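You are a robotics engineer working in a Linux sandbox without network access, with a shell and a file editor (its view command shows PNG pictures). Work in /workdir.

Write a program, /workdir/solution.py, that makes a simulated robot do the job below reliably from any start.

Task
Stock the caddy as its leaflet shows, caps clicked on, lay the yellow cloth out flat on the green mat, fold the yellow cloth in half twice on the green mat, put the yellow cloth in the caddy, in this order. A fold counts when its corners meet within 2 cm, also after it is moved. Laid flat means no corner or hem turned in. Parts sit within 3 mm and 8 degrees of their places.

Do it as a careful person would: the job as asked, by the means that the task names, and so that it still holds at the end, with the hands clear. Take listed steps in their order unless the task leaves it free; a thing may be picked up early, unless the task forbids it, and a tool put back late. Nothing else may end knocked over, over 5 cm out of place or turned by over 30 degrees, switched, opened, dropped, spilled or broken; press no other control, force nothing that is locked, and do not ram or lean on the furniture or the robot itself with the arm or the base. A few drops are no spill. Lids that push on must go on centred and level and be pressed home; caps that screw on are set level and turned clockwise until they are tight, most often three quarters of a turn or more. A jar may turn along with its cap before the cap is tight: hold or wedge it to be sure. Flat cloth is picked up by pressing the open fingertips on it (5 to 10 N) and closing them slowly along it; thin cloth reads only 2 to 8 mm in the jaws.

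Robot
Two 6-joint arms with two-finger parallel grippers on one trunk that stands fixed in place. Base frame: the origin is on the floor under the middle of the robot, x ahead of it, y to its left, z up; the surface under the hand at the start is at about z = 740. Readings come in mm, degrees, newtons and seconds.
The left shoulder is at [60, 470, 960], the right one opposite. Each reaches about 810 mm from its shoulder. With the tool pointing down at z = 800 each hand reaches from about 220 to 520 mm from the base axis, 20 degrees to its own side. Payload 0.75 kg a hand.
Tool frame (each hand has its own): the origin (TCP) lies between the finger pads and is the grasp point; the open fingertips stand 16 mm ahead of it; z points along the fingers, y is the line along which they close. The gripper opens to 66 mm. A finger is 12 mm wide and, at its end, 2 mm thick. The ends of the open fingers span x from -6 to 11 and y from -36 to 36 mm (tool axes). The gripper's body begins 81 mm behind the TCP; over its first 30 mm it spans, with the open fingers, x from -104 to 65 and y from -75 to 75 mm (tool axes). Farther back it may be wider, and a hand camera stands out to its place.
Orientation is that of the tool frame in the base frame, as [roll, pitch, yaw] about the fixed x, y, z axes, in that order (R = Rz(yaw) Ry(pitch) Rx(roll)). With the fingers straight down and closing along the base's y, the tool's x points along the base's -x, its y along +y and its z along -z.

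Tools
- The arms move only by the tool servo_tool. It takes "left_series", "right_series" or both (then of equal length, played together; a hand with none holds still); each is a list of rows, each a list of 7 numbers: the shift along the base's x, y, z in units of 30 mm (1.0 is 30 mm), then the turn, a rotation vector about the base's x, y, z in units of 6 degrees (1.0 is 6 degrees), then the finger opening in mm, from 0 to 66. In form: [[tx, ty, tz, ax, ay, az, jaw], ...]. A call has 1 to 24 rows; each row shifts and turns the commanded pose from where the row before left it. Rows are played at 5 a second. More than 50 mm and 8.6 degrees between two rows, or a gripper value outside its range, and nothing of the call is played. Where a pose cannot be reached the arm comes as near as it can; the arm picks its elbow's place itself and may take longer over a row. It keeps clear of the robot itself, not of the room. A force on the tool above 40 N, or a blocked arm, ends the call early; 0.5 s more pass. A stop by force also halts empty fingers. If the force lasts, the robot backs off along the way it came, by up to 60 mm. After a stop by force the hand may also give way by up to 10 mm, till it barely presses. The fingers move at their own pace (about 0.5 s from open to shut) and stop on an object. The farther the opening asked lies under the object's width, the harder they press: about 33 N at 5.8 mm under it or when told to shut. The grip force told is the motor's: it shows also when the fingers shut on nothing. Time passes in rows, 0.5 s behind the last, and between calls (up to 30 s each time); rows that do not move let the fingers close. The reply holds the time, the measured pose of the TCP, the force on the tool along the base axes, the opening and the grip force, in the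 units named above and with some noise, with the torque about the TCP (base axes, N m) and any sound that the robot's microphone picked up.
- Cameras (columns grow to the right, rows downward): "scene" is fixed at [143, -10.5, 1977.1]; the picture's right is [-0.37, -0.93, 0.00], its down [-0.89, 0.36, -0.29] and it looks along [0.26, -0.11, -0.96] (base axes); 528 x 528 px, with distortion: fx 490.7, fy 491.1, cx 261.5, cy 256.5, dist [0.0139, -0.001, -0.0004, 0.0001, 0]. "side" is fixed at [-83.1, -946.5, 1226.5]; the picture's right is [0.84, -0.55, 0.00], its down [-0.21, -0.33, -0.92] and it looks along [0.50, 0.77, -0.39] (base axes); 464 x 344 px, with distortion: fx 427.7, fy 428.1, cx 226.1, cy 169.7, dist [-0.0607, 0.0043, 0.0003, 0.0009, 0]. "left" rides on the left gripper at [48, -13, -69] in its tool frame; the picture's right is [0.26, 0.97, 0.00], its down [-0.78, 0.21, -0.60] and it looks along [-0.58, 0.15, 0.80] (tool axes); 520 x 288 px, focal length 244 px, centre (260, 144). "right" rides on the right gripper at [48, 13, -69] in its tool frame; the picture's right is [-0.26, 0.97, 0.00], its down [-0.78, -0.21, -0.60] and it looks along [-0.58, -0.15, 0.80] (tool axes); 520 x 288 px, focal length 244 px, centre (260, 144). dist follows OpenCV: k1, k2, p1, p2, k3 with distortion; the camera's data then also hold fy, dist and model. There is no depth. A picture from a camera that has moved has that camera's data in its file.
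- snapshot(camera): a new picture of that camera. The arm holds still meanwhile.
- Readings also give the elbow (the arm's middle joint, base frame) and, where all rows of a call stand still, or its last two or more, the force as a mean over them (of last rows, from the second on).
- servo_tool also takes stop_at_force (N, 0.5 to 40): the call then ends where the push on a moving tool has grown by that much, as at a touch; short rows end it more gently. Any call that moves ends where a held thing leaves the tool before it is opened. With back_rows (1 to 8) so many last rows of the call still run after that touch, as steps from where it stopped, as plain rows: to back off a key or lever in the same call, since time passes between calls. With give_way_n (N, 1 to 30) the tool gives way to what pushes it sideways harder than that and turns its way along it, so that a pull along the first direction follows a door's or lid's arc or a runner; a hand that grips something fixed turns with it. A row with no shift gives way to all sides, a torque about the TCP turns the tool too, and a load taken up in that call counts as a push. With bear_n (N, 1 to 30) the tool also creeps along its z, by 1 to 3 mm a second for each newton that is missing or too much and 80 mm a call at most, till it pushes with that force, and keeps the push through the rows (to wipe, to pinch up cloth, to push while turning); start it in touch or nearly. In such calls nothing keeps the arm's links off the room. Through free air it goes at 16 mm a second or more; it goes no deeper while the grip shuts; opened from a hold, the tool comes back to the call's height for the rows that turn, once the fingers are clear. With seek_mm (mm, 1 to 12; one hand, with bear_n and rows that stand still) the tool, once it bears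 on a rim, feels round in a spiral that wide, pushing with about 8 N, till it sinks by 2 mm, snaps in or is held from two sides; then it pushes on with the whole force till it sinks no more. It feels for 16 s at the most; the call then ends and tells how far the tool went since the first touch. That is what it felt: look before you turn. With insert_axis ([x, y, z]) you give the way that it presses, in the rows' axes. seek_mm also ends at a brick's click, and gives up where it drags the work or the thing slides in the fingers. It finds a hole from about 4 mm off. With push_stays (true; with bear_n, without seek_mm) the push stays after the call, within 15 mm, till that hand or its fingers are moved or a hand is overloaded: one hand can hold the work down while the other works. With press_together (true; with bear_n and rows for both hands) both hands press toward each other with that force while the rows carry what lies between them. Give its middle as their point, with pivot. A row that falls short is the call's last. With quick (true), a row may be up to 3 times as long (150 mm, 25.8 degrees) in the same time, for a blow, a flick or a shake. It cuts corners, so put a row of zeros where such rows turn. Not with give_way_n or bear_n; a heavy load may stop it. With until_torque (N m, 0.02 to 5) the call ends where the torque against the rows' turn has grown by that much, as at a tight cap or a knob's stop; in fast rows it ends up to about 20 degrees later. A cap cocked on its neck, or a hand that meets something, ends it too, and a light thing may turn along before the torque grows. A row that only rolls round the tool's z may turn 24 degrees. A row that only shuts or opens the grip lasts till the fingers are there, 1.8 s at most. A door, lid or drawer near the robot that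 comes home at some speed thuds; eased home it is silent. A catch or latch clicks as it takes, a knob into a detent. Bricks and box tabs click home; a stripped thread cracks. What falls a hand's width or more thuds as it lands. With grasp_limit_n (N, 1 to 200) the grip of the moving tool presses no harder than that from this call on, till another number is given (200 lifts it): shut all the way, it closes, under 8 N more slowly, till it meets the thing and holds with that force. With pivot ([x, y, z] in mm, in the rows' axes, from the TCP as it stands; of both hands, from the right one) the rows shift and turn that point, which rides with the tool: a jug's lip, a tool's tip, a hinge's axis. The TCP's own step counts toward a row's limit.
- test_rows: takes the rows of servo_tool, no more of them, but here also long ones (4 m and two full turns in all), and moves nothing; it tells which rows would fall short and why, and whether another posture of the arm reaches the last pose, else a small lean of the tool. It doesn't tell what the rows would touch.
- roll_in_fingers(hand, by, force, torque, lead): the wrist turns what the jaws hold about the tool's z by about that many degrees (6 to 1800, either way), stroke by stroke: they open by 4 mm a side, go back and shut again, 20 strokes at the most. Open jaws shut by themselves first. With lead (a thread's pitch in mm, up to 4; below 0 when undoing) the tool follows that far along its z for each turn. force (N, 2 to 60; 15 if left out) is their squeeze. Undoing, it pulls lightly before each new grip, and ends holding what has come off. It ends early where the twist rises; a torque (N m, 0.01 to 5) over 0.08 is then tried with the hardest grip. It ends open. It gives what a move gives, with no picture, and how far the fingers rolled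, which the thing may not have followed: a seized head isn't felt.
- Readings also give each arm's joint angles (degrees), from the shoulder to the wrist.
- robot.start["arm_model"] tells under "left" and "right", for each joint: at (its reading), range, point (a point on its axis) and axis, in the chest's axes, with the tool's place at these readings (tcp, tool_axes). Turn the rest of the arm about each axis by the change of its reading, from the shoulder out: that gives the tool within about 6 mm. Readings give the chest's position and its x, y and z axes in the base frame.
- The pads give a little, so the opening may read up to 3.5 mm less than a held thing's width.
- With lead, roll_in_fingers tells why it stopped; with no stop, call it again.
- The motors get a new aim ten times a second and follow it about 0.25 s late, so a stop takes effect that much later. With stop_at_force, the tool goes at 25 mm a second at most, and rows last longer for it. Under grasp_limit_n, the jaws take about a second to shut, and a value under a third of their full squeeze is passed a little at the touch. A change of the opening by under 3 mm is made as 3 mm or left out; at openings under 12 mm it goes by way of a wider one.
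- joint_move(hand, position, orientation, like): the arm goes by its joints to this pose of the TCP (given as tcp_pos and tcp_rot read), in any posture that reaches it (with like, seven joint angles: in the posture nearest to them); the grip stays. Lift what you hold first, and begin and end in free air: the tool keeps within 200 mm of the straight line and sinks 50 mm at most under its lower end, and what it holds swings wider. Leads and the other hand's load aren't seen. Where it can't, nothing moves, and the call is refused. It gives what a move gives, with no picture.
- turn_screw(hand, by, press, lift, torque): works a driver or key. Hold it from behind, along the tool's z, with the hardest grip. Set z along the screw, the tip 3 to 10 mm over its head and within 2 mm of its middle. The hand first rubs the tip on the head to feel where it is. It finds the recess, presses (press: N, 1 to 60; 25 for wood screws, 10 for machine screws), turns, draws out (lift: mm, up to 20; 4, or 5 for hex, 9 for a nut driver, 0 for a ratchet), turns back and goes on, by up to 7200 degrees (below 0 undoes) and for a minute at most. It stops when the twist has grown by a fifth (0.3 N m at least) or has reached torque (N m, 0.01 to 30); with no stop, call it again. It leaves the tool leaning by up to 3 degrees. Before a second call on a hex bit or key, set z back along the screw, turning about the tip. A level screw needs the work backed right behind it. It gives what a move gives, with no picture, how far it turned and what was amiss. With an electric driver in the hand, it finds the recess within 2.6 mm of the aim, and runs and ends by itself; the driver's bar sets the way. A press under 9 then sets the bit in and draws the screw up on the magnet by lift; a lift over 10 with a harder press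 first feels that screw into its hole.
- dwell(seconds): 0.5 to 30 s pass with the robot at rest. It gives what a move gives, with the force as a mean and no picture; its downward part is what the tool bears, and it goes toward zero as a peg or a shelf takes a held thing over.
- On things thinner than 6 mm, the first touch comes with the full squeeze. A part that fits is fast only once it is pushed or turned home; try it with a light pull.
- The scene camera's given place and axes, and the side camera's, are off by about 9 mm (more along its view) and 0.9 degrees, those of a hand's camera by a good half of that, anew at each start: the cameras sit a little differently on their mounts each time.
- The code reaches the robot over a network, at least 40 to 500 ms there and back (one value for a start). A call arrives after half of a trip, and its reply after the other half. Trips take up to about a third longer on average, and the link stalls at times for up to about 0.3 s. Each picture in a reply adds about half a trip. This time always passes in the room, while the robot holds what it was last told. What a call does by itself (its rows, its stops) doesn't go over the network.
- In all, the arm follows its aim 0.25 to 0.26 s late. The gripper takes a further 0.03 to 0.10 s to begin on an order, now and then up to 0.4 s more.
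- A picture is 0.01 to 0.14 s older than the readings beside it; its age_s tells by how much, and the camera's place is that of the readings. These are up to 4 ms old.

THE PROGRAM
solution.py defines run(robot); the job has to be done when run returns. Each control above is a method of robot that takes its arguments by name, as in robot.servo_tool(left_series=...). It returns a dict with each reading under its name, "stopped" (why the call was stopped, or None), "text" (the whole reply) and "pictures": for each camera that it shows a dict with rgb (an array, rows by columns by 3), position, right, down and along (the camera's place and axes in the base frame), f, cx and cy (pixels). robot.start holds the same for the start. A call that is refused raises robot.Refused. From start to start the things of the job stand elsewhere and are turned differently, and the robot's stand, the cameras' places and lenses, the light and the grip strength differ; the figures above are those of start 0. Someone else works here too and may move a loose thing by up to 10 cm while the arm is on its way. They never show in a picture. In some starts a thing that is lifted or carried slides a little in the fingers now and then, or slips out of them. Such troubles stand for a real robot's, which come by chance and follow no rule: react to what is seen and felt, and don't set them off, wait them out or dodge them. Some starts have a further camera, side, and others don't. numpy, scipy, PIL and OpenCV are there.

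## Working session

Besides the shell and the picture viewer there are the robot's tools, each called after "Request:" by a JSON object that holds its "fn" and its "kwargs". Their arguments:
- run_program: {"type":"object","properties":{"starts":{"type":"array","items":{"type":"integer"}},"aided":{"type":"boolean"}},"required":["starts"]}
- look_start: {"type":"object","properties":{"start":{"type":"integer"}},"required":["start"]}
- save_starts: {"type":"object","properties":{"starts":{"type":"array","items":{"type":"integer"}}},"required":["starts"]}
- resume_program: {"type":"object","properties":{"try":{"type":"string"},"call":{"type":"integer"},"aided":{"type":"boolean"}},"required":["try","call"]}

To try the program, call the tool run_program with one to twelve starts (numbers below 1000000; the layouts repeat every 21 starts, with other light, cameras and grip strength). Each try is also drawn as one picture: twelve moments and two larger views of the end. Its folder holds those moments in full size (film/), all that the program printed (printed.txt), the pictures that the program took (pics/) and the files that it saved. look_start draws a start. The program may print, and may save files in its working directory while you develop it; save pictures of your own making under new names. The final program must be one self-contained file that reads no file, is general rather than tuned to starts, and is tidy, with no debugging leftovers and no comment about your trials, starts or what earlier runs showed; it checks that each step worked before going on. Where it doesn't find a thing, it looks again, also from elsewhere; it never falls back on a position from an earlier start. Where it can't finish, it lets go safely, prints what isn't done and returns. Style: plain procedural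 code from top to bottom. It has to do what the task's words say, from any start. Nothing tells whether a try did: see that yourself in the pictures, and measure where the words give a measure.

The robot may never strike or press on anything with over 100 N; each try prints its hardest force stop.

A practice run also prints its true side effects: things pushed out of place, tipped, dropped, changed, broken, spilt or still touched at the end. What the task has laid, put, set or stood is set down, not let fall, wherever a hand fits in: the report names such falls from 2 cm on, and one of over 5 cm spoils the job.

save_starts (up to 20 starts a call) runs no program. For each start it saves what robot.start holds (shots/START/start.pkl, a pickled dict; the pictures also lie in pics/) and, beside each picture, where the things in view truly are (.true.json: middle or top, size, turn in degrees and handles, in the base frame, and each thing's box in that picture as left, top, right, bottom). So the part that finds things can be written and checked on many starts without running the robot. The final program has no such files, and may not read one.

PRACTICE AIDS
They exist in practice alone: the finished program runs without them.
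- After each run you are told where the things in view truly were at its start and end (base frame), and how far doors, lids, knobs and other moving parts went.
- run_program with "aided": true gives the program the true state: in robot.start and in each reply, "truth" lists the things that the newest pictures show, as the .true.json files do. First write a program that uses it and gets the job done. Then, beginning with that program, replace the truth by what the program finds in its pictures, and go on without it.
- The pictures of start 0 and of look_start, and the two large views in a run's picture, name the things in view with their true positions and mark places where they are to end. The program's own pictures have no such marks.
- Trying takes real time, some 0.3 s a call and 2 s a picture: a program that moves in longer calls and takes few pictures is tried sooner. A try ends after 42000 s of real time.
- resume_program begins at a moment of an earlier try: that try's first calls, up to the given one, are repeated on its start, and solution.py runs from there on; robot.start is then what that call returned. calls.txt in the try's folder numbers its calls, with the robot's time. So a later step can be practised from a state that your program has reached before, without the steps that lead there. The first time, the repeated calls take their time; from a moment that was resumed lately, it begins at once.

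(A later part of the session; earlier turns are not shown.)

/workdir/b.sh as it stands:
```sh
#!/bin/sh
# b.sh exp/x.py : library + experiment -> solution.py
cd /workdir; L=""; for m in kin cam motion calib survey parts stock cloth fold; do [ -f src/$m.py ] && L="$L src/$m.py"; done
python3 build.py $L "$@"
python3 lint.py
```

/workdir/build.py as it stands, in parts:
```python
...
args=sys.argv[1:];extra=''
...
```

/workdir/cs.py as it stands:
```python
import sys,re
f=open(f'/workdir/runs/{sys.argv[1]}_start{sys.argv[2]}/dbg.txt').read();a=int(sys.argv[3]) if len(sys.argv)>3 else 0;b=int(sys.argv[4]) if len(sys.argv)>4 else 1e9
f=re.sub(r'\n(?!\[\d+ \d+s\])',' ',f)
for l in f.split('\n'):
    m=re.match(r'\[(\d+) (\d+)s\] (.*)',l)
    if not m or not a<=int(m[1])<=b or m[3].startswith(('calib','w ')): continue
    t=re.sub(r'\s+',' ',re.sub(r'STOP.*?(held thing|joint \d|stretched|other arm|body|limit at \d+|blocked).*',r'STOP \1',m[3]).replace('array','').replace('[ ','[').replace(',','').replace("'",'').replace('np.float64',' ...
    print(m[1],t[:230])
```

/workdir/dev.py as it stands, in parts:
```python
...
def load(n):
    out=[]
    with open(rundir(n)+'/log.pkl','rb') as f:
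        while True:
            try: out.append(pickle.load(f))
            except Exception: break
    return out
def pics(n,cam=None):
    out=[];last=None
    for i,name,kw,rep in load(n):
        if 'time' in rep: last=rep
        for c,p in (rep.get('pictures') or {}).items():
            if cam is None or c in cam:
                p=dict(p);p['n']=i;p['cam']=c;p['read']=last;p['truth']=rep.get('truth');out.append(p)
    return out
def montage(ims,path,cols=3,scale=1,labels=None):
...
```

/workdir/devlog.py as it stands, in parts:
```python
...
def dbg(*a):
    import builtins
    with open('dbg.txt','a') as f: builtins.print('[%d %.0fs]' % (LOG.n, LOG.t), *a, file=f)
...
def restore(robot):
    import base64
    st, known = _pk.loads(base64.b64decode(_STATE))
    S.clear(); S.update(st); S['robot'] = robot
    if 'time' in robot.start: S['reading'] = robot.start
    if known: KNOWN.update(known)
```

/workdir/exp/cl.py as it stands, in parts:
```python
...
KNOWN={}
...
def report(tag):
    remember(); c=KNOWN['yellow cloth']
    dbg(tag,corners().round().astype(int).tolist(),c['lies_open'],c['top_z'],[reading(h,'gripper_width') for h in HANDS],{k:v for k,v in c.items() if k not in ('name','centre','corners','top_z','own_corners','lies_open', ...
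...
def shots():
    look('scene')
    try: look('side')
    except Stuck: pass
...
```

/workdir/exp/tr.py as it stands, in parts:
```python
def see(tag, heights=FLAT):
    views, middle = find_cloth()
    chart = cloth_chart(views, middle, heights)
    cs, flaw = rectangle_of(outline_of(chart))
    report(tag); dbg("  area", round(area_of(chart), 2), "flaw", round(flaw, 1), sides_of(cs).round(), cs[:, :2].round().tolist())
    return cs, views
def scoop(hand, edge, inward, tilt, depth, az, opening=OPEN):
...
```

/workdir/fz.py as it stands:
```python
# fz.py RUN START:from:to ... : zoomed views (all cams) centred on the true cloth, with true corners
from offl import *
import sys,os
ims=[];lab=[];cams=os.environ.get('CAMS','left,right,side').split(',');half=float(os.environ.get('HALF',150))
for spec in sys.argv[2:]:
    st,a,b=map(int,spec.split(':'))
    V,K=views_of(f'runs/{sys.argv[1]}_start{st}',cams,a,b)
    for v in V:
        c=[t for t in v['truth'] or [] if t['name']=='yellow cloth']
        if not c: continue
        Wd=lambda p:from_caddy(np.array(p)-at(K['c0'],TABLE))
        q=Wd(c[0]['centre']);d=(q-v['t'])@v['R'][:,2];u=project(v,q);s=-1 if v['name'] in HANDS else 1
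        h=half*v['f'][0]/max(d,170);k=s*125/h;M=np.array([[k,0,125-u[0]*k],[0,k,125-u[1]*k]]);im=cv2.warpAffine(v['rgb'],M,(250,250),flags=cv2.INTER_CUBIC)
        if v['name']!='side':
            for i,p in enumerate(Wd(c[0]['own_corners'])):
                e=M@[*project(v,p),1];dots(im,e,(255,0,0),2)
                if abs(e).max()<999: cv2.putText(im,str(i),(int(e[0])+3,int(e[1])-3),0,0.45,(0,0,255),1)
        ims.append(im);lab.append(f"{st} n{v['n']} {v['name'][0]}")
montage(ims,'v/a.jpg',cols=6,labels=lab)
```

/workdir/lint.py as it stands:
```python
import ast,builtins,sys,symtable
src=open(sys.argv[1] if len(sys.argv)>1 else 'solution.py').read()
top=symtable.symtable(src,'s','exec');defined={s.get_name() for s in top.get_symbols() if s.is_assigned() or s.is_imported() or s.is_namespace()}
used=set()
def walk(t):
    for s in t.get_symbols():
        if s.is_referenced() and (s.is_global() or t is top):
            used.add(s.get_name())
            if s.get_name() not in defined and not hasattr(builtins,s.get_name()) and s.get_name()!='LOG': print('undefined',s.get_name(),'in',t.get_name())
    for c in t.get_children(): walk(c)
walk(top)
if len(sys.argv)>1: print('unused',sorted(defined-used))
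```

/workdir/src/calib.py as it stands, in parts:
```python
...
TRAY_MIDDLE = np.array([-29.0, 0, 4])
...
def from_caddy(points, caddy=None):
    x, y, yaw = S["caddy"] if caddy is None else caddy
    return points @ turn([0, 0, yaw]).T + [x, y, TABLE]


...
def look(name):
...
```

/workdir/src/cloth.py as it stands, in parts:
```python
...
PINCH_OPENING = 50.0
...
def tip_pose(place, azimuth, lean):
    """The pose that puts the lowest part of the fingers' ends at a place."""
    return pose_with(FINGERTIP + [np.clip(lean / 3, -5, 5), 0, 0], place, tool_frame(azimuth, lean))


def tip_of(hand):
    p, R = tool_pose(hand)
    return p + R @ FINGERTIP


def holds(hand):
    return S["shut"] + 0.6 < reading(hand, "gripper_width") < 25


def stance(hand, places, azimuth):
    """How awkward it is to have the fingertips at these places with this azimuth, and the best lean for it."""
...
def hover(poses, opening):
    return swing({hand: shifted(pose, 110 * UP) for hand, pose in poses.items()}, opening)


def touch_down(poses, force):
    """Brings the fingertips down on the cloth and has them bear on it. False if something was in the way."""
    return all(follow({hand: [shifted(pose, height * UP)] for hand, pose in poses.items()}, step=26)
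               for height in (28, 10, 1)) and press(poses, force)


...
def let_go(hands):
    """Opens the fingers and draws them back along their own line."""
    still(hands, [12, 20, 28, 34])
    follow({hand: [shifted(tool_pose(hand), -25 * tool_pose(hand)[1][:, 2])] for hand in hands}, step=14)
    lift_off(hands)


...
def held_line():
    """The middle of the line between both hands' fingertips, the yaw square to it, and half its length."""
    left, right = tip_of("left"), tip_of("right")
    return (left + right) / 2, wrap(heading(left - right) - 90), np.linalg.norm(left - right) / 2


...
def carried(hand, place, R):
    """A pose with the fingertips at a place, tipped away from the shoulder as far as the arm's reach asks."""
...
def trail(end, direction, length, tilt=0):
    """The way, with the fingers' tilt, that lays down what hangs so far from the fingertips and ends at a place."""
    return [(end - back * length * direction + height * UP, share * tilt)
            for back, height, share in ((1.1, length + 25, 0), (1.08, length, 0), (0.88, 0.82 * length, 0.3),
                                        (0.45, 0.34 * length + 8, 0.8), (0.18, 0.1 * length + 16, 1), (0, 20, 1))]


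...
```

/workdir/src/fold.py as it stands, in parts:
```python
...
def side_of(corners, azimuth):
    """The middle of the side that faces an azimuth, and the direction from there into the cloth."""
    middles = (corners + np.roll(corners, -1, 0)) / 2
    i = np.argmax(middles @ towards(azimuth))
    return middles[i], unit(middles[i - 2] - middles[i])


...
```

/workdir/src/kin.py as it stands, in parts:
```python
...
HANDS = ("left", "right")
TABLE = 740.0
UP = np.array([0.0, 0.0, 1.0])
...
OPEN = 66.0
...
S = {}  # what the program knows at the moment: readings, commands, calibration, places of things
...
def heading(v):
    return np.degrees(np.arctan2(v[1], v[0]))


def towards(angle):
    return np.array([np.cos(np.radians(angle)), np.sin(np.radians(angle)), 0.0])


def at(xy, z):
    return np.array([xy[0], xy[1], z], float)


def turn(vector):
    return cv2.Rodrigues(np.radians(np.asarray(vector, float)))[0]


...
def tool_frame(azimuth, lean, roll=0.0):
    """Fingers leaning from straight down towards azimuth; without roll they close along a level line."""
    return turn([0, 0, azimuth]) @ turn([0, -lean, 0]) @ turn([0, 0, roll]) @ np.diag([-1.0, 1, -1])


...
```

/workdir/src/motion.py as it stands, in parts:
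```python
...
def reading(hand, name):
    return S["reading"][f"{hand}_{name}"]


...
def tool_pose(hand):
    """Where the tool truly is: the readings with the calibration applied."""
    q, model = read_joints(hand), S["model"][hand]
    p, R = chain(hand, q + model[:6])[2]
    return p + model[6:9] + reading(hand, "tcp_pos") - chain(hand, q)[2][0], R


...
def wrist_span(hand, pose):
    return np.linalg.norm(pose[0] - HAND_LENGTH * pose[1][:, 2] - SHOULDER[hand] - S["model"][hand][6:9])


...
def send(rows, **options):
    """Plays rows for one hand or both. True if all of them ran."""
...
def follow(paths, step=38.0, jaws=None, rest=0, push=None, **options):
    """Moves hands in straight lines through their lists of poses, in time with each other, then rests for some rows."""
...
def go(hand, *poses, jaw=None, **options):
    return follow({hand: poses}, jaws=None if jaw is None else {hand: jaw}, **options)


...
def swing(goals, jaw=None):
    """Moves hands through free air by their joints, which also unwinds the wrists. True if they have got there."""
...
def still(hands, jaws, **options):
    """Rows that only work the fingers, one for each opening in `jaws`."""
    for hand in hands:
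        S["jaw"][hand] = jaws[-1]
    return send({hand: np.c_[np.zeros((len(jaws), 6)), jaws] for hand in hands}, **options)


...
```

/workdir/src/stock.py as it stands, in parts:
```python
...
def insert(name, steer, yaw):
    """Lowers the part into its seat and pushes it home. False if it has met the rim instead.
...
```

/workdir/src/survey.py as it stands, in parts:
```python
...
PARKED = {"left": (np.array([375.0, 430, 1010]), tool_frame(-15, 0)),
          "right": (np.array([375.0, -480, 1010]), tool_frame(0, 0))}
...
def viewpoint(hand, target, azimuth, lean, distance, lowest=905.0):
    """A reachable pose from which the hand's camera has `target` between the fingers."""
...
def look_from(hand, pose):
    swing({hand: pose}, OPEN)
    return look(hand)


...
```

View /workdir/v/a.jpg

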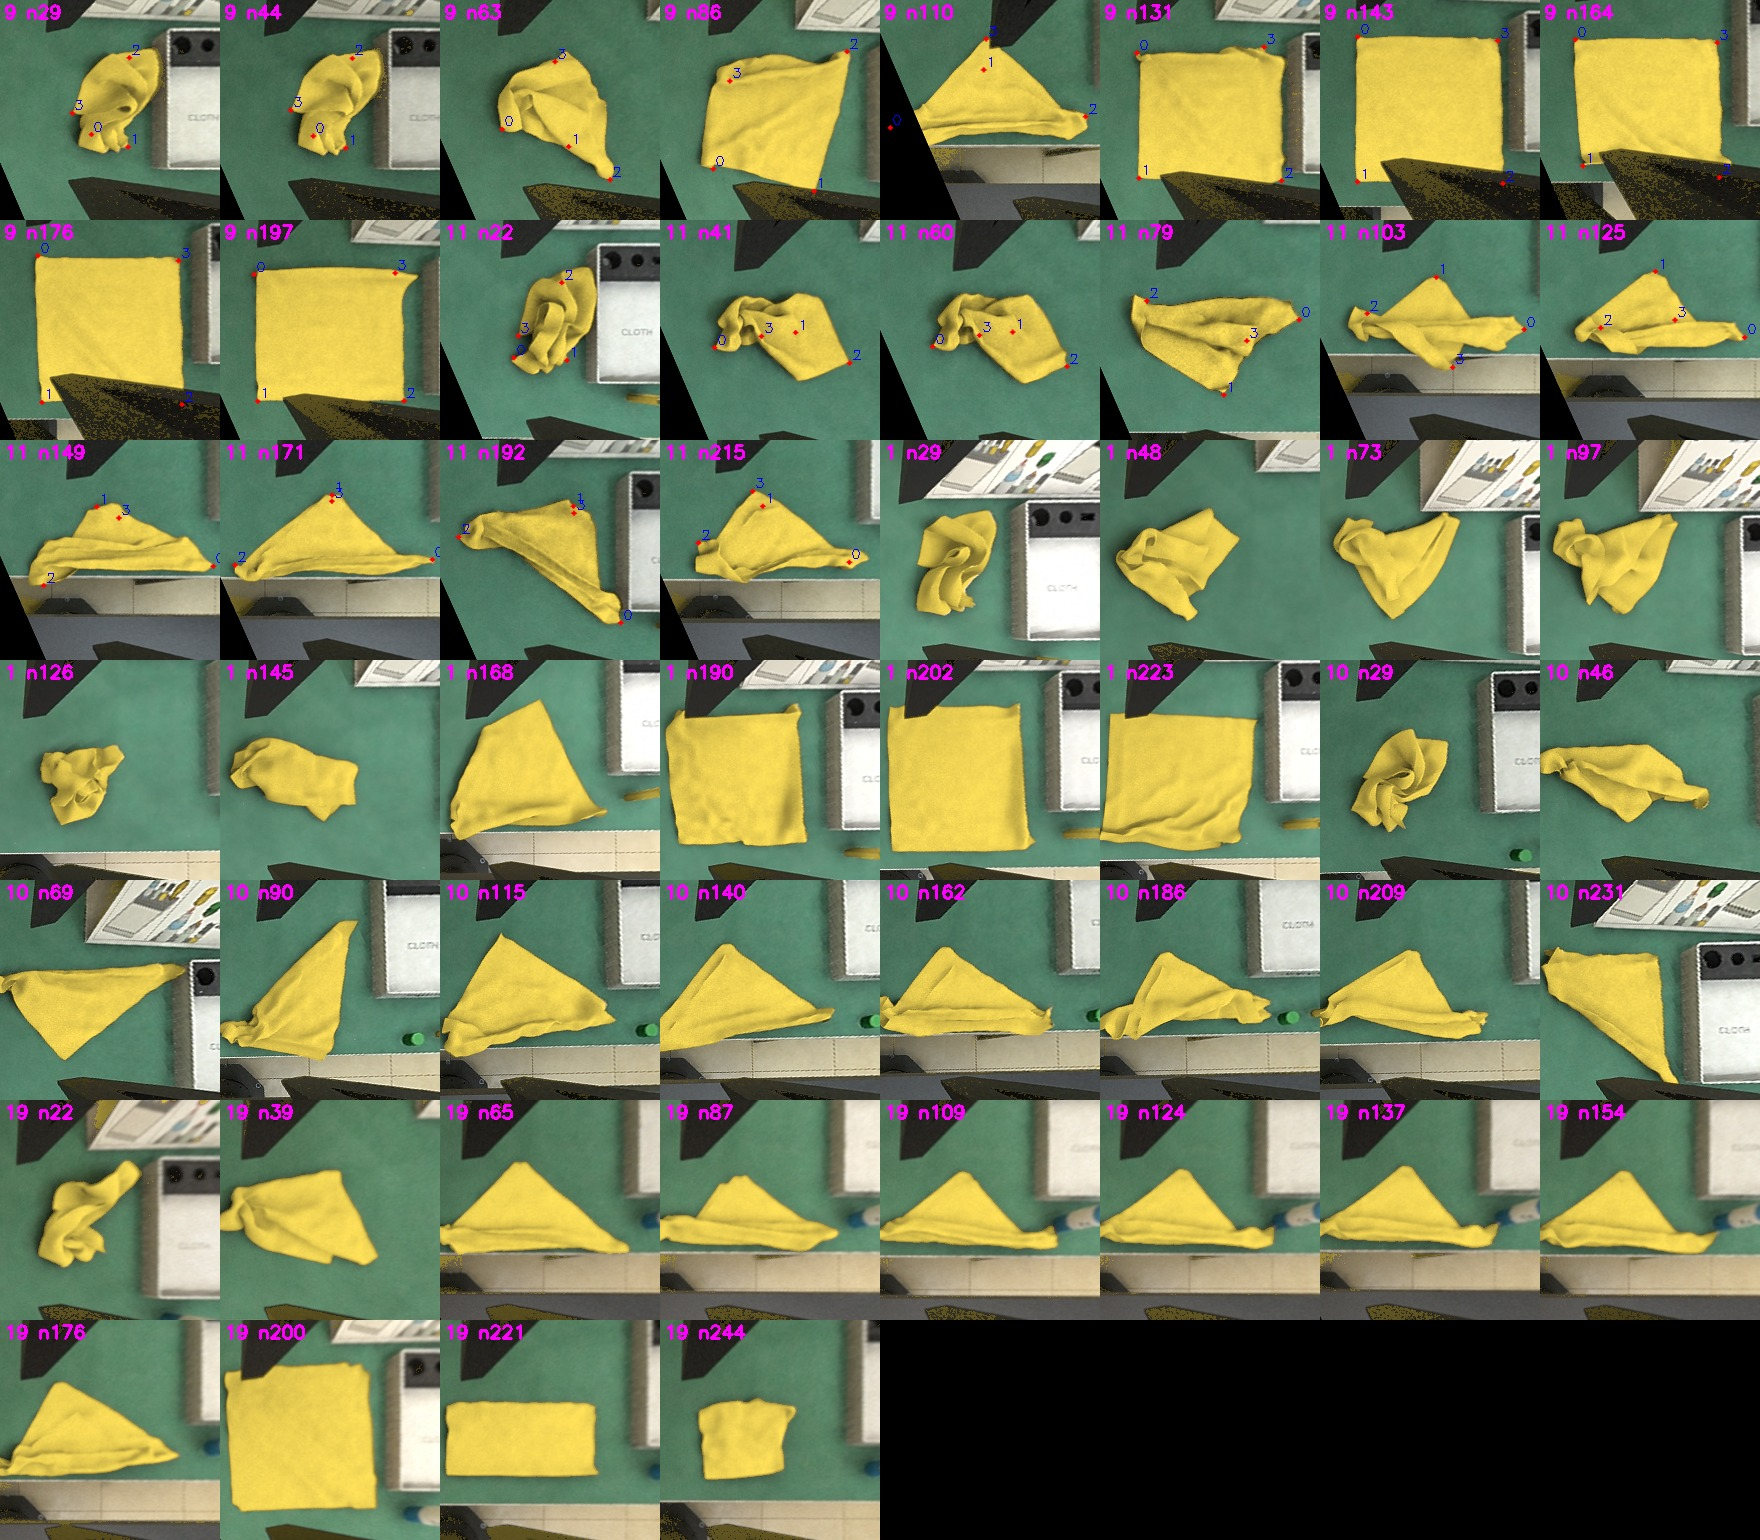

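```bash
cd /workdir
CAMS=right,side HALF=130 python3 fz.py 022 3:120:147 6:125:152 7:160:188; cat build.py devlog.py offl.py; sed -n 88,100p runs/022_start3/calls.txt | cut -c1-150
```

```text
import sys,pickle,base64
args=sys.argv[1:];extra=''
if '--resume' in args:
    i=args.index('--resume');run,n=args[i+1],int(args[i+2]);args=args[:i]
    st=None
    with open(f'/workdir/runs/{run}/state.pkl','rb') as f:
        while True:
            try: k,v=pickle.load(f)
            except EOFError: break
            if k<=n: st=v
    extra=f'\n_STATE={base64.b64encode(pickle.dumps(st))!r}\n'
s=''.join(open(f).read()+'\n' for f in args)+extra+open('/workdir/devlog.py').read()
compile(s,'solution.py','exec')
open('/workdir/solution.py','w').write(s)

# ---- dev logging (not part of the final program)
import pickle as _pk
class _Log:
    def __init__(s, r):
        s._r = r; s.Refused = r.Refused; s.start = r.start; s.n = 0; s.truth = r.start.get('truth'); s.t = 0
        s._g = open('state.pkl', 'wb'); s._f = open('log.pkl', 'wb'); s._w('start', {}, r.start)
    def _w(s, name, kw, rep):
        _pk.dump((s.n, name, kw, rep), s._f); s._f.flush()
    def __getattr__(s, name):
        f = getattr(s._r, name)
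        def g(**kw):
            rep = f(**kw); s.n += 1
            if rep.get('truth'): s.truth = rep['truth']
            s.t = rep.get('time', s.t)
            s._w(name, kw, rep)
            _pk.dump((s.n, ({k: v for k, v in S.items() if k not in ('robot', 'fingers', 'FIT', 'views')}, globals().get('KNOWN'))), s._g); s._g.flush()
            return rep
        return g
_run = run
def run(robot):
    import builtins
    lg = _Log(robot)
    globals()['LOG'] = lg
    globals()['print'] = lambda *a, **k: builtins.print('[%d %.0fs]' % (lg.n, lg.t), *a, flush=True, **k)
    np.set_printoptions(precision=1, suppress=True, linewidth=200)
    _run(lg)
def dbg(*a):
    import builtins
    with open('dbg.txt','a') as f: builtins.print('[%d %.0fs]' % (LOG.n, LOG.t), *a, file=f)
def true(name):
    for t in LOG.truth or []:
        if name in t['name']: return t
def restore(robot):
    import base64
    st, known = _pk.loads(base64.b64decode(_STATE))
    S.clear(); S.update(st); S['robot'] = robot
    if 'time' in robot.start: S['reading'] = robot.start
    if known: KNOWN.update(known)
# offline helpers: load the source modules without a robot
from dev import *
import os
def dbg(*a):
    if not QUIET: print(*a)
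QUIET=False
for m in ('kin','cam','motion','calib','survey','parts','stock','cloth','fold'):
    if os.path.exists(f'/workdir/src/{m}.py'): exec(open(f'/workdir/src/{m}.py').read())
class FakeRobot:
    Refused=RuntimeError
    def __init__(s,start): s.start=start
    def snapshot(s,camera): return {'pictures':{camera:s.pic}}
def view_of(p):
    S['reading']=p['read'];S['robot'].pic=p
    v=look(p['cam']);v['n']=p['n'];v['truth']=p.get('truth');return v
def fresh(run):
    L=load(run);begin(FakeRobot(L[0][3]));return L
def dots(im,px,c=(255,0,255),r=1):
    for u in np.reshape(px,(-1,2)):
        if abs(u).max()<2000: cv2.circle(im,(int(u[0]*16),int(u[1]*16)),int(r*16),c,-1,cv2.LINE_AA,4)
    return im
def views_of(run,cams=None,a=0,b=1e9):
    L=fresh(run);st=[]
    with open(run+'/state.pkl','rb') as f:
        while True:
            try: st.append(pickle.load(f))
            except EOFError: break
    rb=S['robot'];S.update(st[-1][1][0]);S['robot']=rb
    return [view_of(p) for p in pics(run,cams) if a<=p['n']<=b and p['read'] is not None],st[-1][1][1]
88 157.3 s servo_tool
89 158.5 s servo_tool
90 159.9 s servo_tool
91 163.3 s servo_tool
92 163.5 s snapshot
93 166.7 s servo_tool
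94 166.9 s snapshot
95 167.2 s snapshot
96 171.2 s servo_tool
97 171.8 s snapshot
98 172.1 s snapshot
99 174.2 s servo_tool
100 175.1 s servo_tool
```

View /workdir/v/a.jpg

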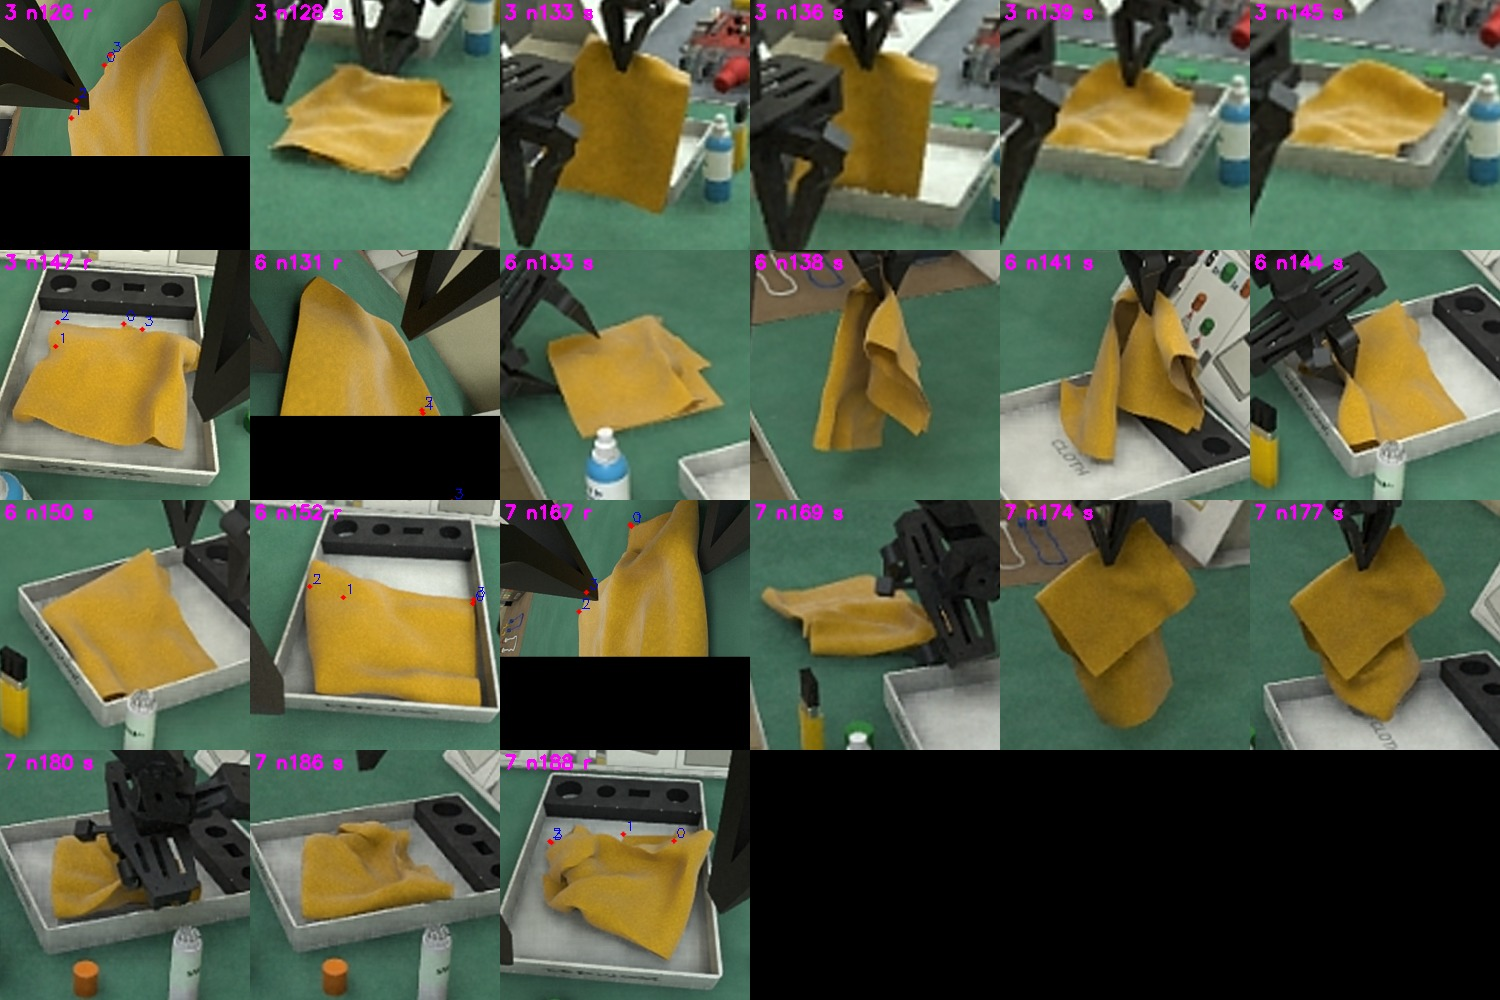

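```bash
cd /workdir && cat exp/c6.py; ls runs | grep -E "^01[5-9]|^020"; python3 cs.py 017 1 | tail -22 | cut -c1-170
```

```text
def run(robot):
    restore(robot); cy=S['caddy'][1]+290; xn=S['caddy'][0]-242+24; mid=np.array([xn+150,cy,TABLE])
    near,far=pairs(); take(frames(far,near))
    x0=tip_of('left')[0]/2+tip_of('right')[0]/2; half=span()/2
    both([(x0-30,100,85,8),(xn+60,220,85,8),(xn-25,290,85,8)],half,cy,step=28)
    stretch(); half=span()/2-1; shots(); report('up')
    both([(xn-20,262,85,8),(xn+35,215,85,8),(xn+145,95,85,10),(xn+215,40,85,14),(xn+262,22,85,16)],half,cy,step=25)
    shots(); report('laid'); still(HANDS,[50,50]); away(HANDS); overlook(mid); shots(); report('flat')
    near,far=pairs(); f1=frames(near,far); f2=frames(far,near)
    pts,st=take(f1,{h:[f2[h][0]+12*f2[h][1]+30*f2[h][2]] for h in HANDS})
    a={h:at(tip_of(h),TABLE) for h in HANDS}; b={h:f2[h][0]+12*f2[h][1]+30*f2[h][2] for h in HANDS}
    paths={h:[tip_pose(a[h]+(b[h]-a[h])*s+z*UP,*st[h][1:]) for s,z in ((.1,50),(.3,95),(.5,110),(.75,85),(.92,45),(1,25))] for h in HANDS}
    follow({h:p[:3] for h,p in paths.items()},step=25); shots(); look('left'); report('mid')
    follow({h:p[3:] for h,p in paths.items()},step=25); shots(); look('left'); look('right'); report('over')
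    still(HANDS,[50,50]); away(HANDS); overlook(mid); shots(); report('fold1')
015_start1
016_start1
017_start1
018_start1
019_start1
020_start1
0 stance [[1.0 -78.0 0.0|1.0 62.0 0.0]]
9 STOP held thing
10 pinch [(left ([6.6 5.4 0.4]) 2.4 [-0.4 -0.5 1.4]) (right ([8.2 -7.7 1.8]) 1.4 [-11.1 -9.8 1.3])]
12 pinched [[513 129 742|342 150 753|271 -80 741|496 -116 741]] 0.71 764.0 [2.4 1.4]
14 span 223 [6.7 -8.9 3.5|3.8 10.2 1.6]
15 span 239 [5.2 -9.2 3.3|5.3 11.9 3.9]
16 span 248 [6.3 -11.7 4.0|4.9 15.0 3.3]
17 span 254 [5.7 -15.5 2.8|6.0 16.5 2.9]
18 span 258 [5.4 -20.5 2.7|6.2 21.3 2.8]
20 up [[251 166 1036|258 138 792|250 -123 784|265 -60 987]] 0.1 1054.0 [2.4 1.0]
23 laid [[547 159 761|304 145 745|289 -129 741|511 -59 741]] 0.87 790.0 [2.4 1.0]
28 STOP stretched
32 flat [[566 166 741|304 145 743|296 -132 741|508 -38 741]] 0.92 754.0 [65.8 65.8]
32 stance [[1.0 -71.0 0.0|8.0 69.0 12.0]]
41 STOP held thing
42 pinch [(left ([-2.1 0.8 1.3]) 2.4 [-0.9 1.7 2.2]) (right ([-1.3 -0. -2.4]) 1.8 [2.6 2.8 -0.8])]
44 pinched [[565 169 741|317 147 740|307 -128 744|504 -39 741]] 0.87 757.0 [2.4 1.8]
48 mid [[565 169 741|426 155 841|393 -72 850|504 -39 741]] 0.58 861.0 [2.4 1.8]
53 over [[565 169 741|531 164 760|478 -27 769|504 -39 741]] 0.41 780.0 [2.4 1.8]
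58 STOP other arm
```

```bash
cd /workdir && python3 cs.py 018 1 | tail -12 | cut -c1-170; cat > /tmp/m.py <<'E'
import sys; sys.path.insert(0,'/workdir')
from dev import *
P=[p for p in pics('runs/017_start1',['left','right','side']) if p['n']>=45]
montage([cv2.resize(p['rgb'],(500,300)) for p in P],'v/a.jpg',cols=3,labels=[p['n'] for p in P])
E
python3 /tmp/m.py; ls runs/017_start1/film
```

```text
79 STOP limit at 40
80 STOP joint 2
81 STOP joint 2
82 STOP joint 2
84 pinch [(right ([-19.8 -28.1 13.9]) 0.0)]
85 pinched [[505 255 765|287 194 745|506 254 768|535 55 741]] 0.39 779.0 [2.4 0.0]
87 STOP joint 2
93 turn [[287 140 871|422 139 748|287 138 873|350 174 741]] 0.18 885.0 [2.1 62.3]
93 tips [([288. 137. 848.]) ([285. -56. 867.])]
98 over [[358 142 787|421 139 748|359 141 790|341 173 741]] 0.18 801.0 [2.1 62.3]
98 tips [([357. 141. 764.]) ([359. -50. 780.])]
108 fold1 [[360 145 777|421 138 748|365 139 777|341 173 741]] 0.19 788.0 [65.8 66.1]
00_144s.png
01_152s.png
02_160s.png
03_169s.png
04_171s.png
05_177s.png
06_184s.png
07_194s.png
08_209s.png
09_214s.png
10_217s.png
11_224s.png
```

View /workdir/v/a.jpg

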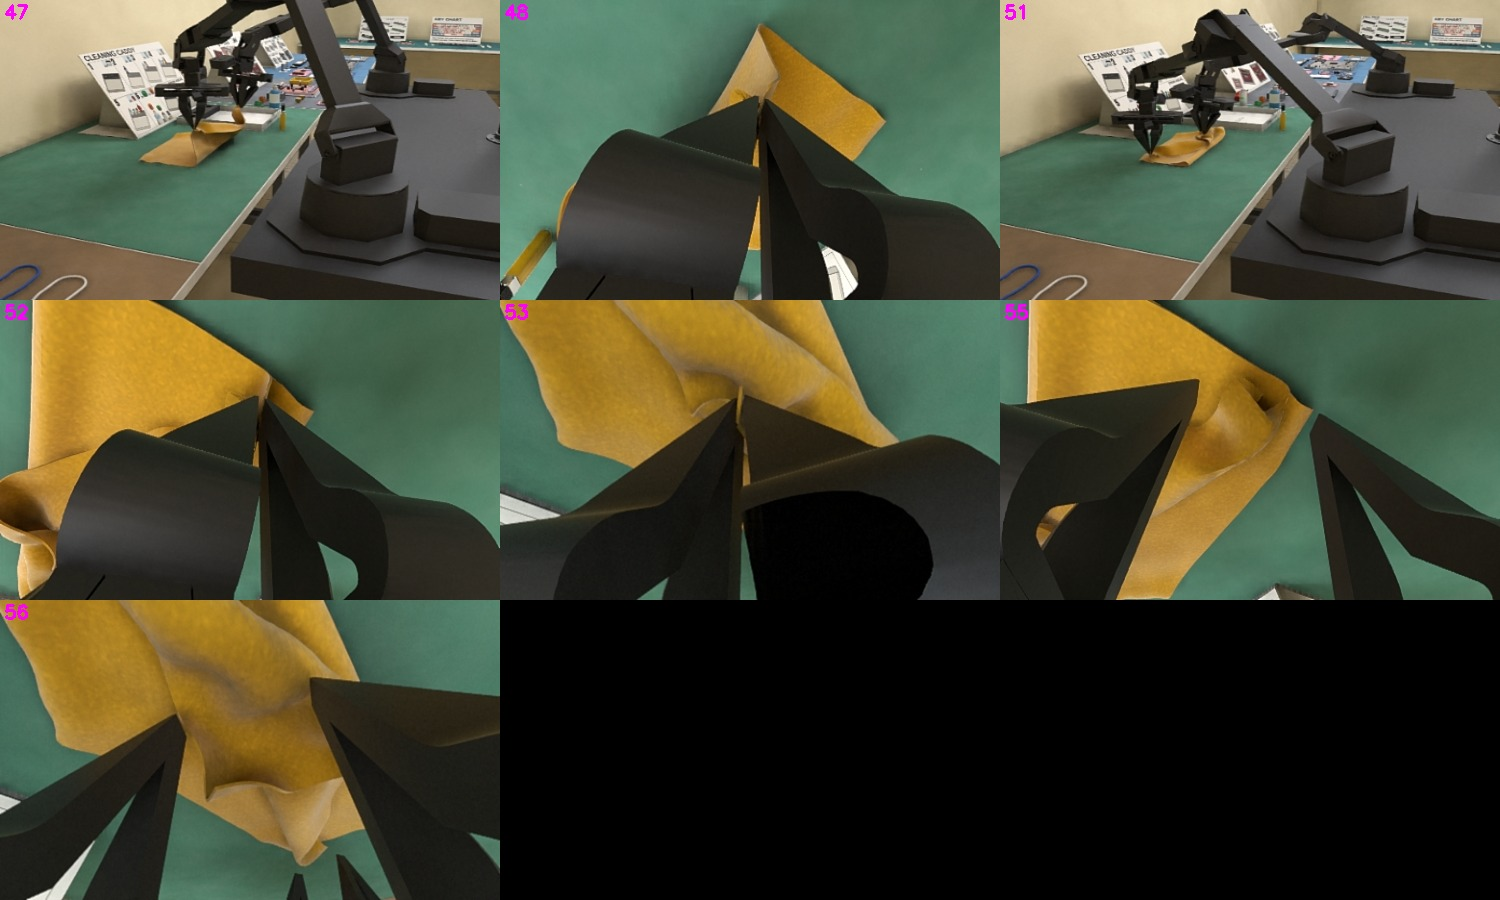

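```bash
cd /workdir && cat > exp/f2.py <<'E'
def close_to(shifts):
    hands = list(shifts)
    jaws = np.arange(S["shut"], max(S["jaw"][hand] for hand in hands) - 3, 4)[::-1]
    send({hand: np.array([[*(shifts[hand] / len(jaws) / 30 + [0, 0, -0.004]), 0, 0, 0, jaw] for jaw in jaws]) for hand in hands}, grasp_limit_n=S["limit"])
    still(hands, [S["shut"]] * 2)
    dbg("pinch", [(h, tip_of(h), reading(h, "gripper_width")) for h in hands])
    return all(holds(hand) for hand in hands)
def lay2(extra, tilt, back=275):
    line = held_line()[0]
    held = {hand: (tip_of(hand) - line, tool_pose(hand)[1]) for hand in HANDS}
    end = at([line[0], S["caddy"][1] + back], TABLE); d = towards(-90)
    way = trail(end, d, 125, tilt)
    way = [(p - extra * d * (i < 2), t) for i, (p, t) in enumerate(way)]
    for stations, step in (([(line + 80 * UP, 0), (line + 165 * UP, 0), way[0]], 24), (way[1:3], 20), (way[3:], 20)):
        follow({hand: [carried(hand, place + offset * [1, 1, 0], turn(by * np.cross(UP, d)) @ R) for place, by in stations] for hand, (offset, R) in held.items()}, step=step)
        shots(); report('lay')
def fold2(corners, asym, extra, tilt):
    (near, across), (far, _) = side_of(corners, 180), side_of(corners, 0)
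    places = {"left": far - 19 * across, "right": near + 13 * across}
    poses = {"left": tip_pose(places["left"], heading(across) - 90, max(10, stance("left", [places["left"]], heading(across) - 90)[1])),
             "right": min((tip_pose(places["right"], heading(across) + by, 40) for by in (0, 6, 12, 18, 24)), key=lambda pose: max(wrist_span("right", pose), 585))}
    hover(poses, PINCH_OPENING); touch_down(poses, 7)
    close_to({'left': -asym * across, 'right': 0 * across}); look('left'); look('right'); report('pinched')
    lay2(extra, tilt)
def to_caddy(tilt, extra):
    hand = 'right'
    tip, R = tip_of(hand), tool_pose(hand)[1]
    yaw = S['caddy'][2]; d = towards(yaw - 90); end = from_caddy(TRAY_MIDDLE + 58 * towards(-90))
    way = [(place - extra * d * (i < 2), turn(by * np.cross(UP, d)) @ tool_frame(yaw, 6)) for i, (place, by) in enumerate(trail(end, d, 125, tilt))]
    high = TABLE + 205
    go(hand, carried(hand, tip + 60 * UP - 20 * d, R), carried(hand, at(tip - 50 * d, high), way[0][1]), step=22); shots()
    go(hand, carried(hand, at(way[0][0], high), way[0][1]), carried(hand, *way[0]), step=24); report('hang')
    go(hand, *[carried(hand, *s) for s in way[1:]], step=18); shots(); report('laid')
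    let_go([hand]); swing(PARKED, OPEN)
    look_from('right', viewpoint('right', from_caddy(np.array([-29., 0, 10])), 20, 0, 330)); report('END')
def run(robot):
    restore(robot); n = KNOWN['start']
    cs, views = see('FOLD1', (6,))
    fold2(cs, *{3: (0, 80, 0), 6: (16, 80, 25)}[n]); let_go(HANDS)
    cs, views = see('FOLD2', (10,))
    swing({'left': PARKED['left']})
    edge, inward = side_of(cs, -90); scoop('right', edge, inward, 48, 22, heading(inward) - 90)
    to_caddy(35, 15)
E
sed -n 94,98p runs/022_start6/calls.txt; grep -n TRAY_MIDDLE src/*.py; ./b.sh exp/cl.py exp/tr.py exp/f2.py --resume 022_start3 91
```

```text
94 153.3 s servo_tool
95 154.7 s servo_tool
96 157.9 s servo_tool
97 158.0 s snapshot
98 161.0 s servo_tool
src/calib.py:34:TRAY_MIDDLE = np.array([-29.0, 0, 4])
undefined TAB in quick_prepare
```

```bash
cd /workdir && python3 - <<'E'
s=open('build.py').read()
a=s.index("if '--resume'"); b=s.index("s=''.join")
s=s[:a]+'''if '--resume' in args:
    i=args.index('--resume');rest=args[i+1:];args=args[:i];sts=[]
    for run,n in zip(rest[::2],map(int,rest[1::2])):
        with open(f'/workdir/runs/{run}/state.pkl','rb') as f:
            while True:
                try: k,v=pickle.load(f)
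                except EOFError: break
                if k<=n: st=v
        sts.append(st)
    extra=f'\\n_STATE={base64.b64encode(pickle.dumps(sts))!r}\\n'
'''+s[b:]
open('build.py','w').write(s)
s=open('devlog.py').read()
s=s.replace("st, known = _pk.loads(base64.b64decode(_STATE))","st, known = min(_pk.loads(base64.b64decode(_STATE)), key=lambda e: abs(e[0]['reading']['time'] - robot.start['time']))")
open('devlog.py','w').write(s)
E
./b.sh exp/cl.py exp/tr.py exp/f2.py --resume 022_start3 91 022_start6 96; ls -la solution.py
```

```text
undefined TAB in quick_prepare
-rw-r--r-- 1 agent agent 114287 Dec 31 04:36 solution.py
```

Request:
{"fn": "resume_program", "kwargs": {"try": "022_start3", "call": 91, "aided": true}}

```text
start 3: the program crashed; ended at 168 s after 5 calls; force stops 0; side effects: none; picture: runs/023_start3/film.png
truly, at the start (base frame, mm): blue spray bottle middle [374.0, -201.0, 793.0], turned 73.0 degrees; swab tube middle [353.0, -400.0, 781.0], turned -75.0 degrees; yellow dusting brush middle [367.0, -288.0, 785.0], turned -96.0 degrees; red air puffer middle [504.0, -71.0, 796.0], turned 70.0 degrees; orange spray cap middle [372.0, 80.0, 752.0], turned 139.0 degrees; green swab lid middle [482.0, -410.0, 748.0], turned -130.0 degrees; yellow cloth middle [565.0, 8.0, 758.0], its own corners [[520.0, 42.0, 741.0], [475.0, -22.0, 754.0], [668.0, -53.0, 741.0], [560.0, 66.0, 755.0]], 27% lying open; green mat top [624.0, 15.0, 740.0], turned -90.0 degrees; caddy top [521.0, -260.0, 744.0], turned -90.0 degrees; white cleaning caddy middle [550.0, -260.0, 754.0], turned -90.0 degrees
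truly, at the end (base frame, mm): blue spray bottle middle [374.0, -201.0, 793.0], turned 73.0 degrees; swab tube middle [353.0, -400.0, 781.0], turned -75.0 degrees; yellow dusting brush middle [367.0, -288.0, 785.0], turned -96.0 degrees; red air puffer middle [435.0, -584.0, 762.0], turned -14.0 degrees; orange spray cap middle [371.0, -481.0, 751.0], turned -151.0 degrees; green swab lid middle [482.0, -410.0, 748.0], turned -130.0 degrees; yellow cloth middle [438.0, 13.0, 743.0], its own corners [[501.0, -138.0, 741.0], [499.0, 148.0, 744.0], [513.0, 160.0, 741.0], [507.0, -135.0, 742.0]], 51% lying open; green mat top [624.0, 15.0, 740.0], turned -90.0 degrees; caddy top [521.0, -260.0, 744.0], turned -90.0 degrees; white cleaning caddy middle [550.0, -260.0, 754.0], turned -90.0 degrees
Traceback (most recent call last):
  File "solution.py", line 1965, in run
    _run(lg)
    ~~~~^^^^
  File "solution.py", line 1931, in run
    fold2(cs, *{3: (0, 80, 0), 6: (16, 80, 25)}[n]); let_go(HANDS)
    ~~~~~^^^^^^^^^^^^^^^^^^^^^^^^^^^^^^^^^^^^^^^^^^
  File "solution.py", line 1912, in fold2
    poses = {"left": tip_pose(places["left"], heading(across) - 90, max(10, stance("left", [places["left"]], heading(across) - 90)[1])),
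                                                                            ~~~~~~^^^^^^^^^^^^^^^^^^^^^^^^^^^^^^^^^^^^^^^^^^^^^^^^
  File "solution.py", line 1489, in stance
    room = min(clearance(GRIPPER @ pose[1].T + pose[0]) for pose in poses)
  File "solution.py", line 1489, in <genexpr>
    room = min(clearance(GRIPPER @ pose[1].T + pose[0]) for pose in poses)
               ~~~~~~~~~^^^^^^^^^^^^^^^^^^^^^^^^^^^^^^^
  File "solution.py", line 913, in clearance
    local = to_caddy(points)
TypeError: to_caddy() missing 1 required positional argument: 'extra'
```

Request:
{"fn": "resume_program", "kwargs": {"try": "022_start6", "call": 96, "aided": true}}

```text
start 6: the program crashed; ended at 162 s after 5 calls; force stops 0; side effects: none; picture: runs/024_start6/film.png
truly, at the start (base frame, mm): blue spray bottle middle [288.0, -202.0, 793.0], turned -95.0 degrees; swab tube middle [374.0, -412.0, 781.0], turned -82.0 degrees; yellow dusting brush middle [292.0, -328.0, 785.0], turned -67.0 degrees; red air puffer middle [394.0, -41.0, 796.0], turned -152.0 degrees; orange spray cap middle [329.0, -424.0, 752.0], turned -143.0 degrees; green swab lid middle [361.0, -104.0, 748.0], turned 57.0 degrees; yellow cloth middle [506.0, 65.0, 756.0], its own corners [[463.0, 108.0, 741.0], [424.0, 38.0, 754.0], [586.0, -8.0, 741.0], [534.0, 128.0, 742.0]], 29% lying open; green mat top [574.0, 15.0, 740.0], turned -90.0 degrees; caddy top [471.0, -260.0, 744.0], turned -90.0 degrees; white cleaning caddy middle [500.0, -260.0, 754.0], turned -90.0 degrees; caddy leaflet middle [764.0, -210.0, 873.0], turned -95.0 degrees
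truly, at the end (base frame, mm): blue spray bottle middle [288.0, -202.0, 793.0], turned -95.0 degrees; swab tube middle [374.0, -412.0, 781.0], turned -82.0 degrees; yellow dusting brush middle [292.0, -328.0, 785.0], turned -67.0 degrees; red air puffer middle [486.0, -543.0, 763.0], turned 168.0 degrees; orange spray cap middle [329.0, -424.0, 752.0], turned -143.0 degrees; green swab lid middle [416.0, -446.0, 748.0], turned 160.0 degrees; yellow cloth middle [387.0, 13.0, 742.0], its own corners [[450.0, -136.0, 741.0], [460.0, 155.0, 741.0], [461.0, 161.0, 742.0], [453.0, -134.0, 744.0]], 51% lying open; green mat top [574.0, 15.0, 740.0], turned -90.0 degrees; caddy top [471.0, -260.0, 744.0], turned -90.0 degrees; white cleaning caddy middle [500.0, -260.0, 754.0], turned -90.0 degrees
Traceback (most recent call last):
  File "solution.py", line 1965, in run
    _run(lg)
    ~~~~^^^^
  File "solution.py", line 1931, in run
    fold2(cs, *{3: (0, 80, 0), 6: (16, 80, 25)}[n]); let_go(HANDS)
    ~~~~~^^^^^^^^^^^^^^^^^^^^^^^^^^^^^^^^^^^^^^^^^^
  File "solution.py", line 1912, in fold2
    poses = {"left": tip_pose(places["left"], heading(across) - 90, max(10, stance("left", [places["left"]], heading(across) - 90)[1])),
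                                                                            ~~~~~~^^^^^^^^^^^^^^^^^^^^^^^^^^^^^^^^^^^^^^^^^^^^^^^^
  File "solution.py", line 1489, in stance
    room = min(clearance(GRIPPER @ pose[1].T + pose[0]) for pose in poses)
  File "solution.py", line 1489, in <genexpr>
    room = min(clearance(GRIPPER @ pose[1].T + pose[0]) for pose in poses)
               ~~~~~~~~~^^^^^^^^^^^^^^^^^^^^^^^^^^^^^^^
  File "solution.py", line 913, in clearance
    local = to_caddy(points)
TypeError: to_caddy() missing 1 required positional argument: 'extra'
```

```bash
cd /workdir; ls runs | tail -3
```

```text
022_start9
023_start3
024_start6
```

```bash
cd /workdir && sed -i 's/to_caddy(tilt, extra)/pad_in(tilt, extra)/; s/to_caddy(35, 15)/pad_in(35, 15)/' exp/f2.py && cat >> lint.py <<'E'
import collections,ast as _a
_c=collections.Counter(n.name for n in _a.parse(open('solution.py').read()).body if isinstance(n,_a.FunctionDef))
print('duplicates',[k for k,v in _c.items() if v>1 and k not in('run',)])
E
./b.sh exp/cl.py exp/tr.py exp/f2.py --resume 022_start3 91 022_start6 96
```

```text
undefined TAB in quick_prepare
duplicates []
```

Request:
{"fn": "resume_program", "kwargs": {"try": "022_start3", "call": 91, "aided": true}}

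```text
start 3: the program ran to its end; ended at 246 s after 56 calls; force stops 0; side effects: none; picture: runs/025_start3/film.png
truly, at the start (base frame, mm): blue spray bottle middle [374.0, -201.0, 793.0], turned 73.0 degrees; swab tube middle [353.0, -400.0, 781.0], turned -75.0 degrees; yellow dusting brush middle [367.0, -288.0, 785.0], turned -96.0 degrees; red air puffer middle [504.0, -71.0, 796.0], turned 70.0 degrees; orange spray cap middle [372.0, 80.0, 752.0], turned 139.0 degrees; green swab lid middle [482.0, -410.0, 748.0], turned -130.0 degrees; yellow cloth middle [565.0, 8.0, 758.0], its own corners [[520.0, 42.0, 741.0], [475.0, -22.0, 754.0], [668.0, -53.0, 741.0], [560.0, 66.0, 755.0]], 27% lying open; green mat top [624.0, 15.0, 740.0], turned -90.0 degrees; caddy top [521.0, -260.0, 744.0], turned -90.0 degrees; white cleaning caddy middle [550.0, -260.0, 754.0], turned -90.0 degrees
truly, at the end (base frame, mm): blue spray bottle middle [374.0, -201.0, 793.0], turned 73.0 degrees; swab tube middle [353.0, -400.0, 781.0], turned -75.0 degrees; yellow dusting brush middle [367.0, -288.0, 785.0], turned -96.0 degrees; red air puffer middle [435.0, -584.0, 762.0], turned -14.0 degrees; orange spray cap middle [371.0, -481.0, 751.0], turned -151.0 degrees; green swab lid middle [482.0, -410.0, 748.0], turned -130.0 degrees; yellow cloth middle [515.0, -276.0, 753.0], its own corners [[614.0, -262.0, 746.0], [546.0, -181.0, 749.0], [579.0, -186.0, 749.0], [596.0, -275.0, 745.0]], 30% lying open; green mat top [624.0, 15.0, 740.0], turned -90.0 degrees; caddy top [521.0, -260.0, 744.0], turned -90.0 degrees; white cleaning caddy middle [550.0, -260.0, 754.0], turned -90.0 degrees; brass thumb nut middle [407.0, -570.0, 751.0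], turned -87.0 degrees; burnt processor middle [312.0, -583.0, 755.0], turned -90.0 degrees; pink chip rest middle [312.0, -583.0, 746.0], turned -90.0 degrees; finned aluminium block middle [498.0, -598.0, 757.0], turned -87.0 degrees; white data lead middle [442.0, 722.0, 743.0]; brass thumb nut middle [407.0, -626.0, 750.0], turned -90.0 degrees
```

Request:
{"fn": "resume_program", "kwargs": {"try": "022_start6", "call": 96, "aided": true}}

```text
start 6: the program ran to its end; ended at 242 s after 60 calls; force stops 0; side effects: none; picture: runs/026_start6/film.png
truly, at the start (base frame, mm): blue spray bottle middle [288.0, -202.0, 793.0], turned -95.0 degrees; swab tube middle [374.0, -412.0, 781.0], turned -82.0 degrees; yellow dusting brush middle [292.0, -328.0, 785.0], turned -67.0 degrees; red air puffer middle [394.0, -41.0, 796.0], turned -152.0 degrees; orange spray cap middle [329.0, -424.0, 752.0], turned -143.0 degrees; green swab lid middle [361.0, -104.0, 748.0], turned 57.0 degrees; yellow cloth middle [506.0, 65.0, 756.0], its own corners [[463.0, 108.0, 741.0], [424.0, 38.0, 754.0], [586.0, -8.0, 741.0], [534.0, 128.0, 742.0]], 29% lying open; green mat top [574.0, 15.0, 740.0], turned -90.0 degrees; caddy top [471.0, -260.0, 744.0], turned -90.0 degrees; white cleaning caddy middle [500.0, -260.0, 754.0], turned -90.0 degrees; caddy leaflet middle [764.0, -210.0, 873.0], turned -95.0 degrees
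truly, at the end (base frame, mm): blue spray bottle middle [288.0, -202.0, 793.0], turned -95.0 degrees; swab tube middle [374.0, -412.0, 781.0], turned -82.0 degrees; yellow dusting brush middle [292.0, -328.0, 785.0], turned -67.0 degrees; red air puffer middle [486.0, -543.0, 763.0], turned 168.0 degrees; orange spray cap middle [329.0, -424.0, 752.0], turned -143.0 degrees; green swab lid middle [416.0, -446.0, 748.0], turned 160.0 degrees; yellow cloth middle [496.0, -222.0, 761.0], its own corners [[465.0, -120.0, 741.0], [435.0, -105.0, 742.0], [571.0, -191.0, 764.0], [539.0, -207.0, 745.0]], 29% lying open; green mat top [574.0, 15.0, 740.0], turned -90.0 degrees; caddy top [471.0, -260.0, 744.0], turned -90.0 degrees; white cleaning caddy middle [500.0, -260.0, 754.0], turned -90.0 degrees; brass thumb nut middle [357.0, -570.0, 750.0], turned -90.0 degrees; burnt processor middle [262.0, -583.0, 755.0], turned -90.0 degrees; finned aluminium block middle [447.0, -599.0, 757.0], turned -87.0 degrees; pink chip rest middle [262.0, -583.0, 746.0], turned -90.0 degrees; white data lead middle [392.0, 722.0, 743.0]; brass thumb nut middle [357.0, -626.0, 750.0], turned -90.0 degrees
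```

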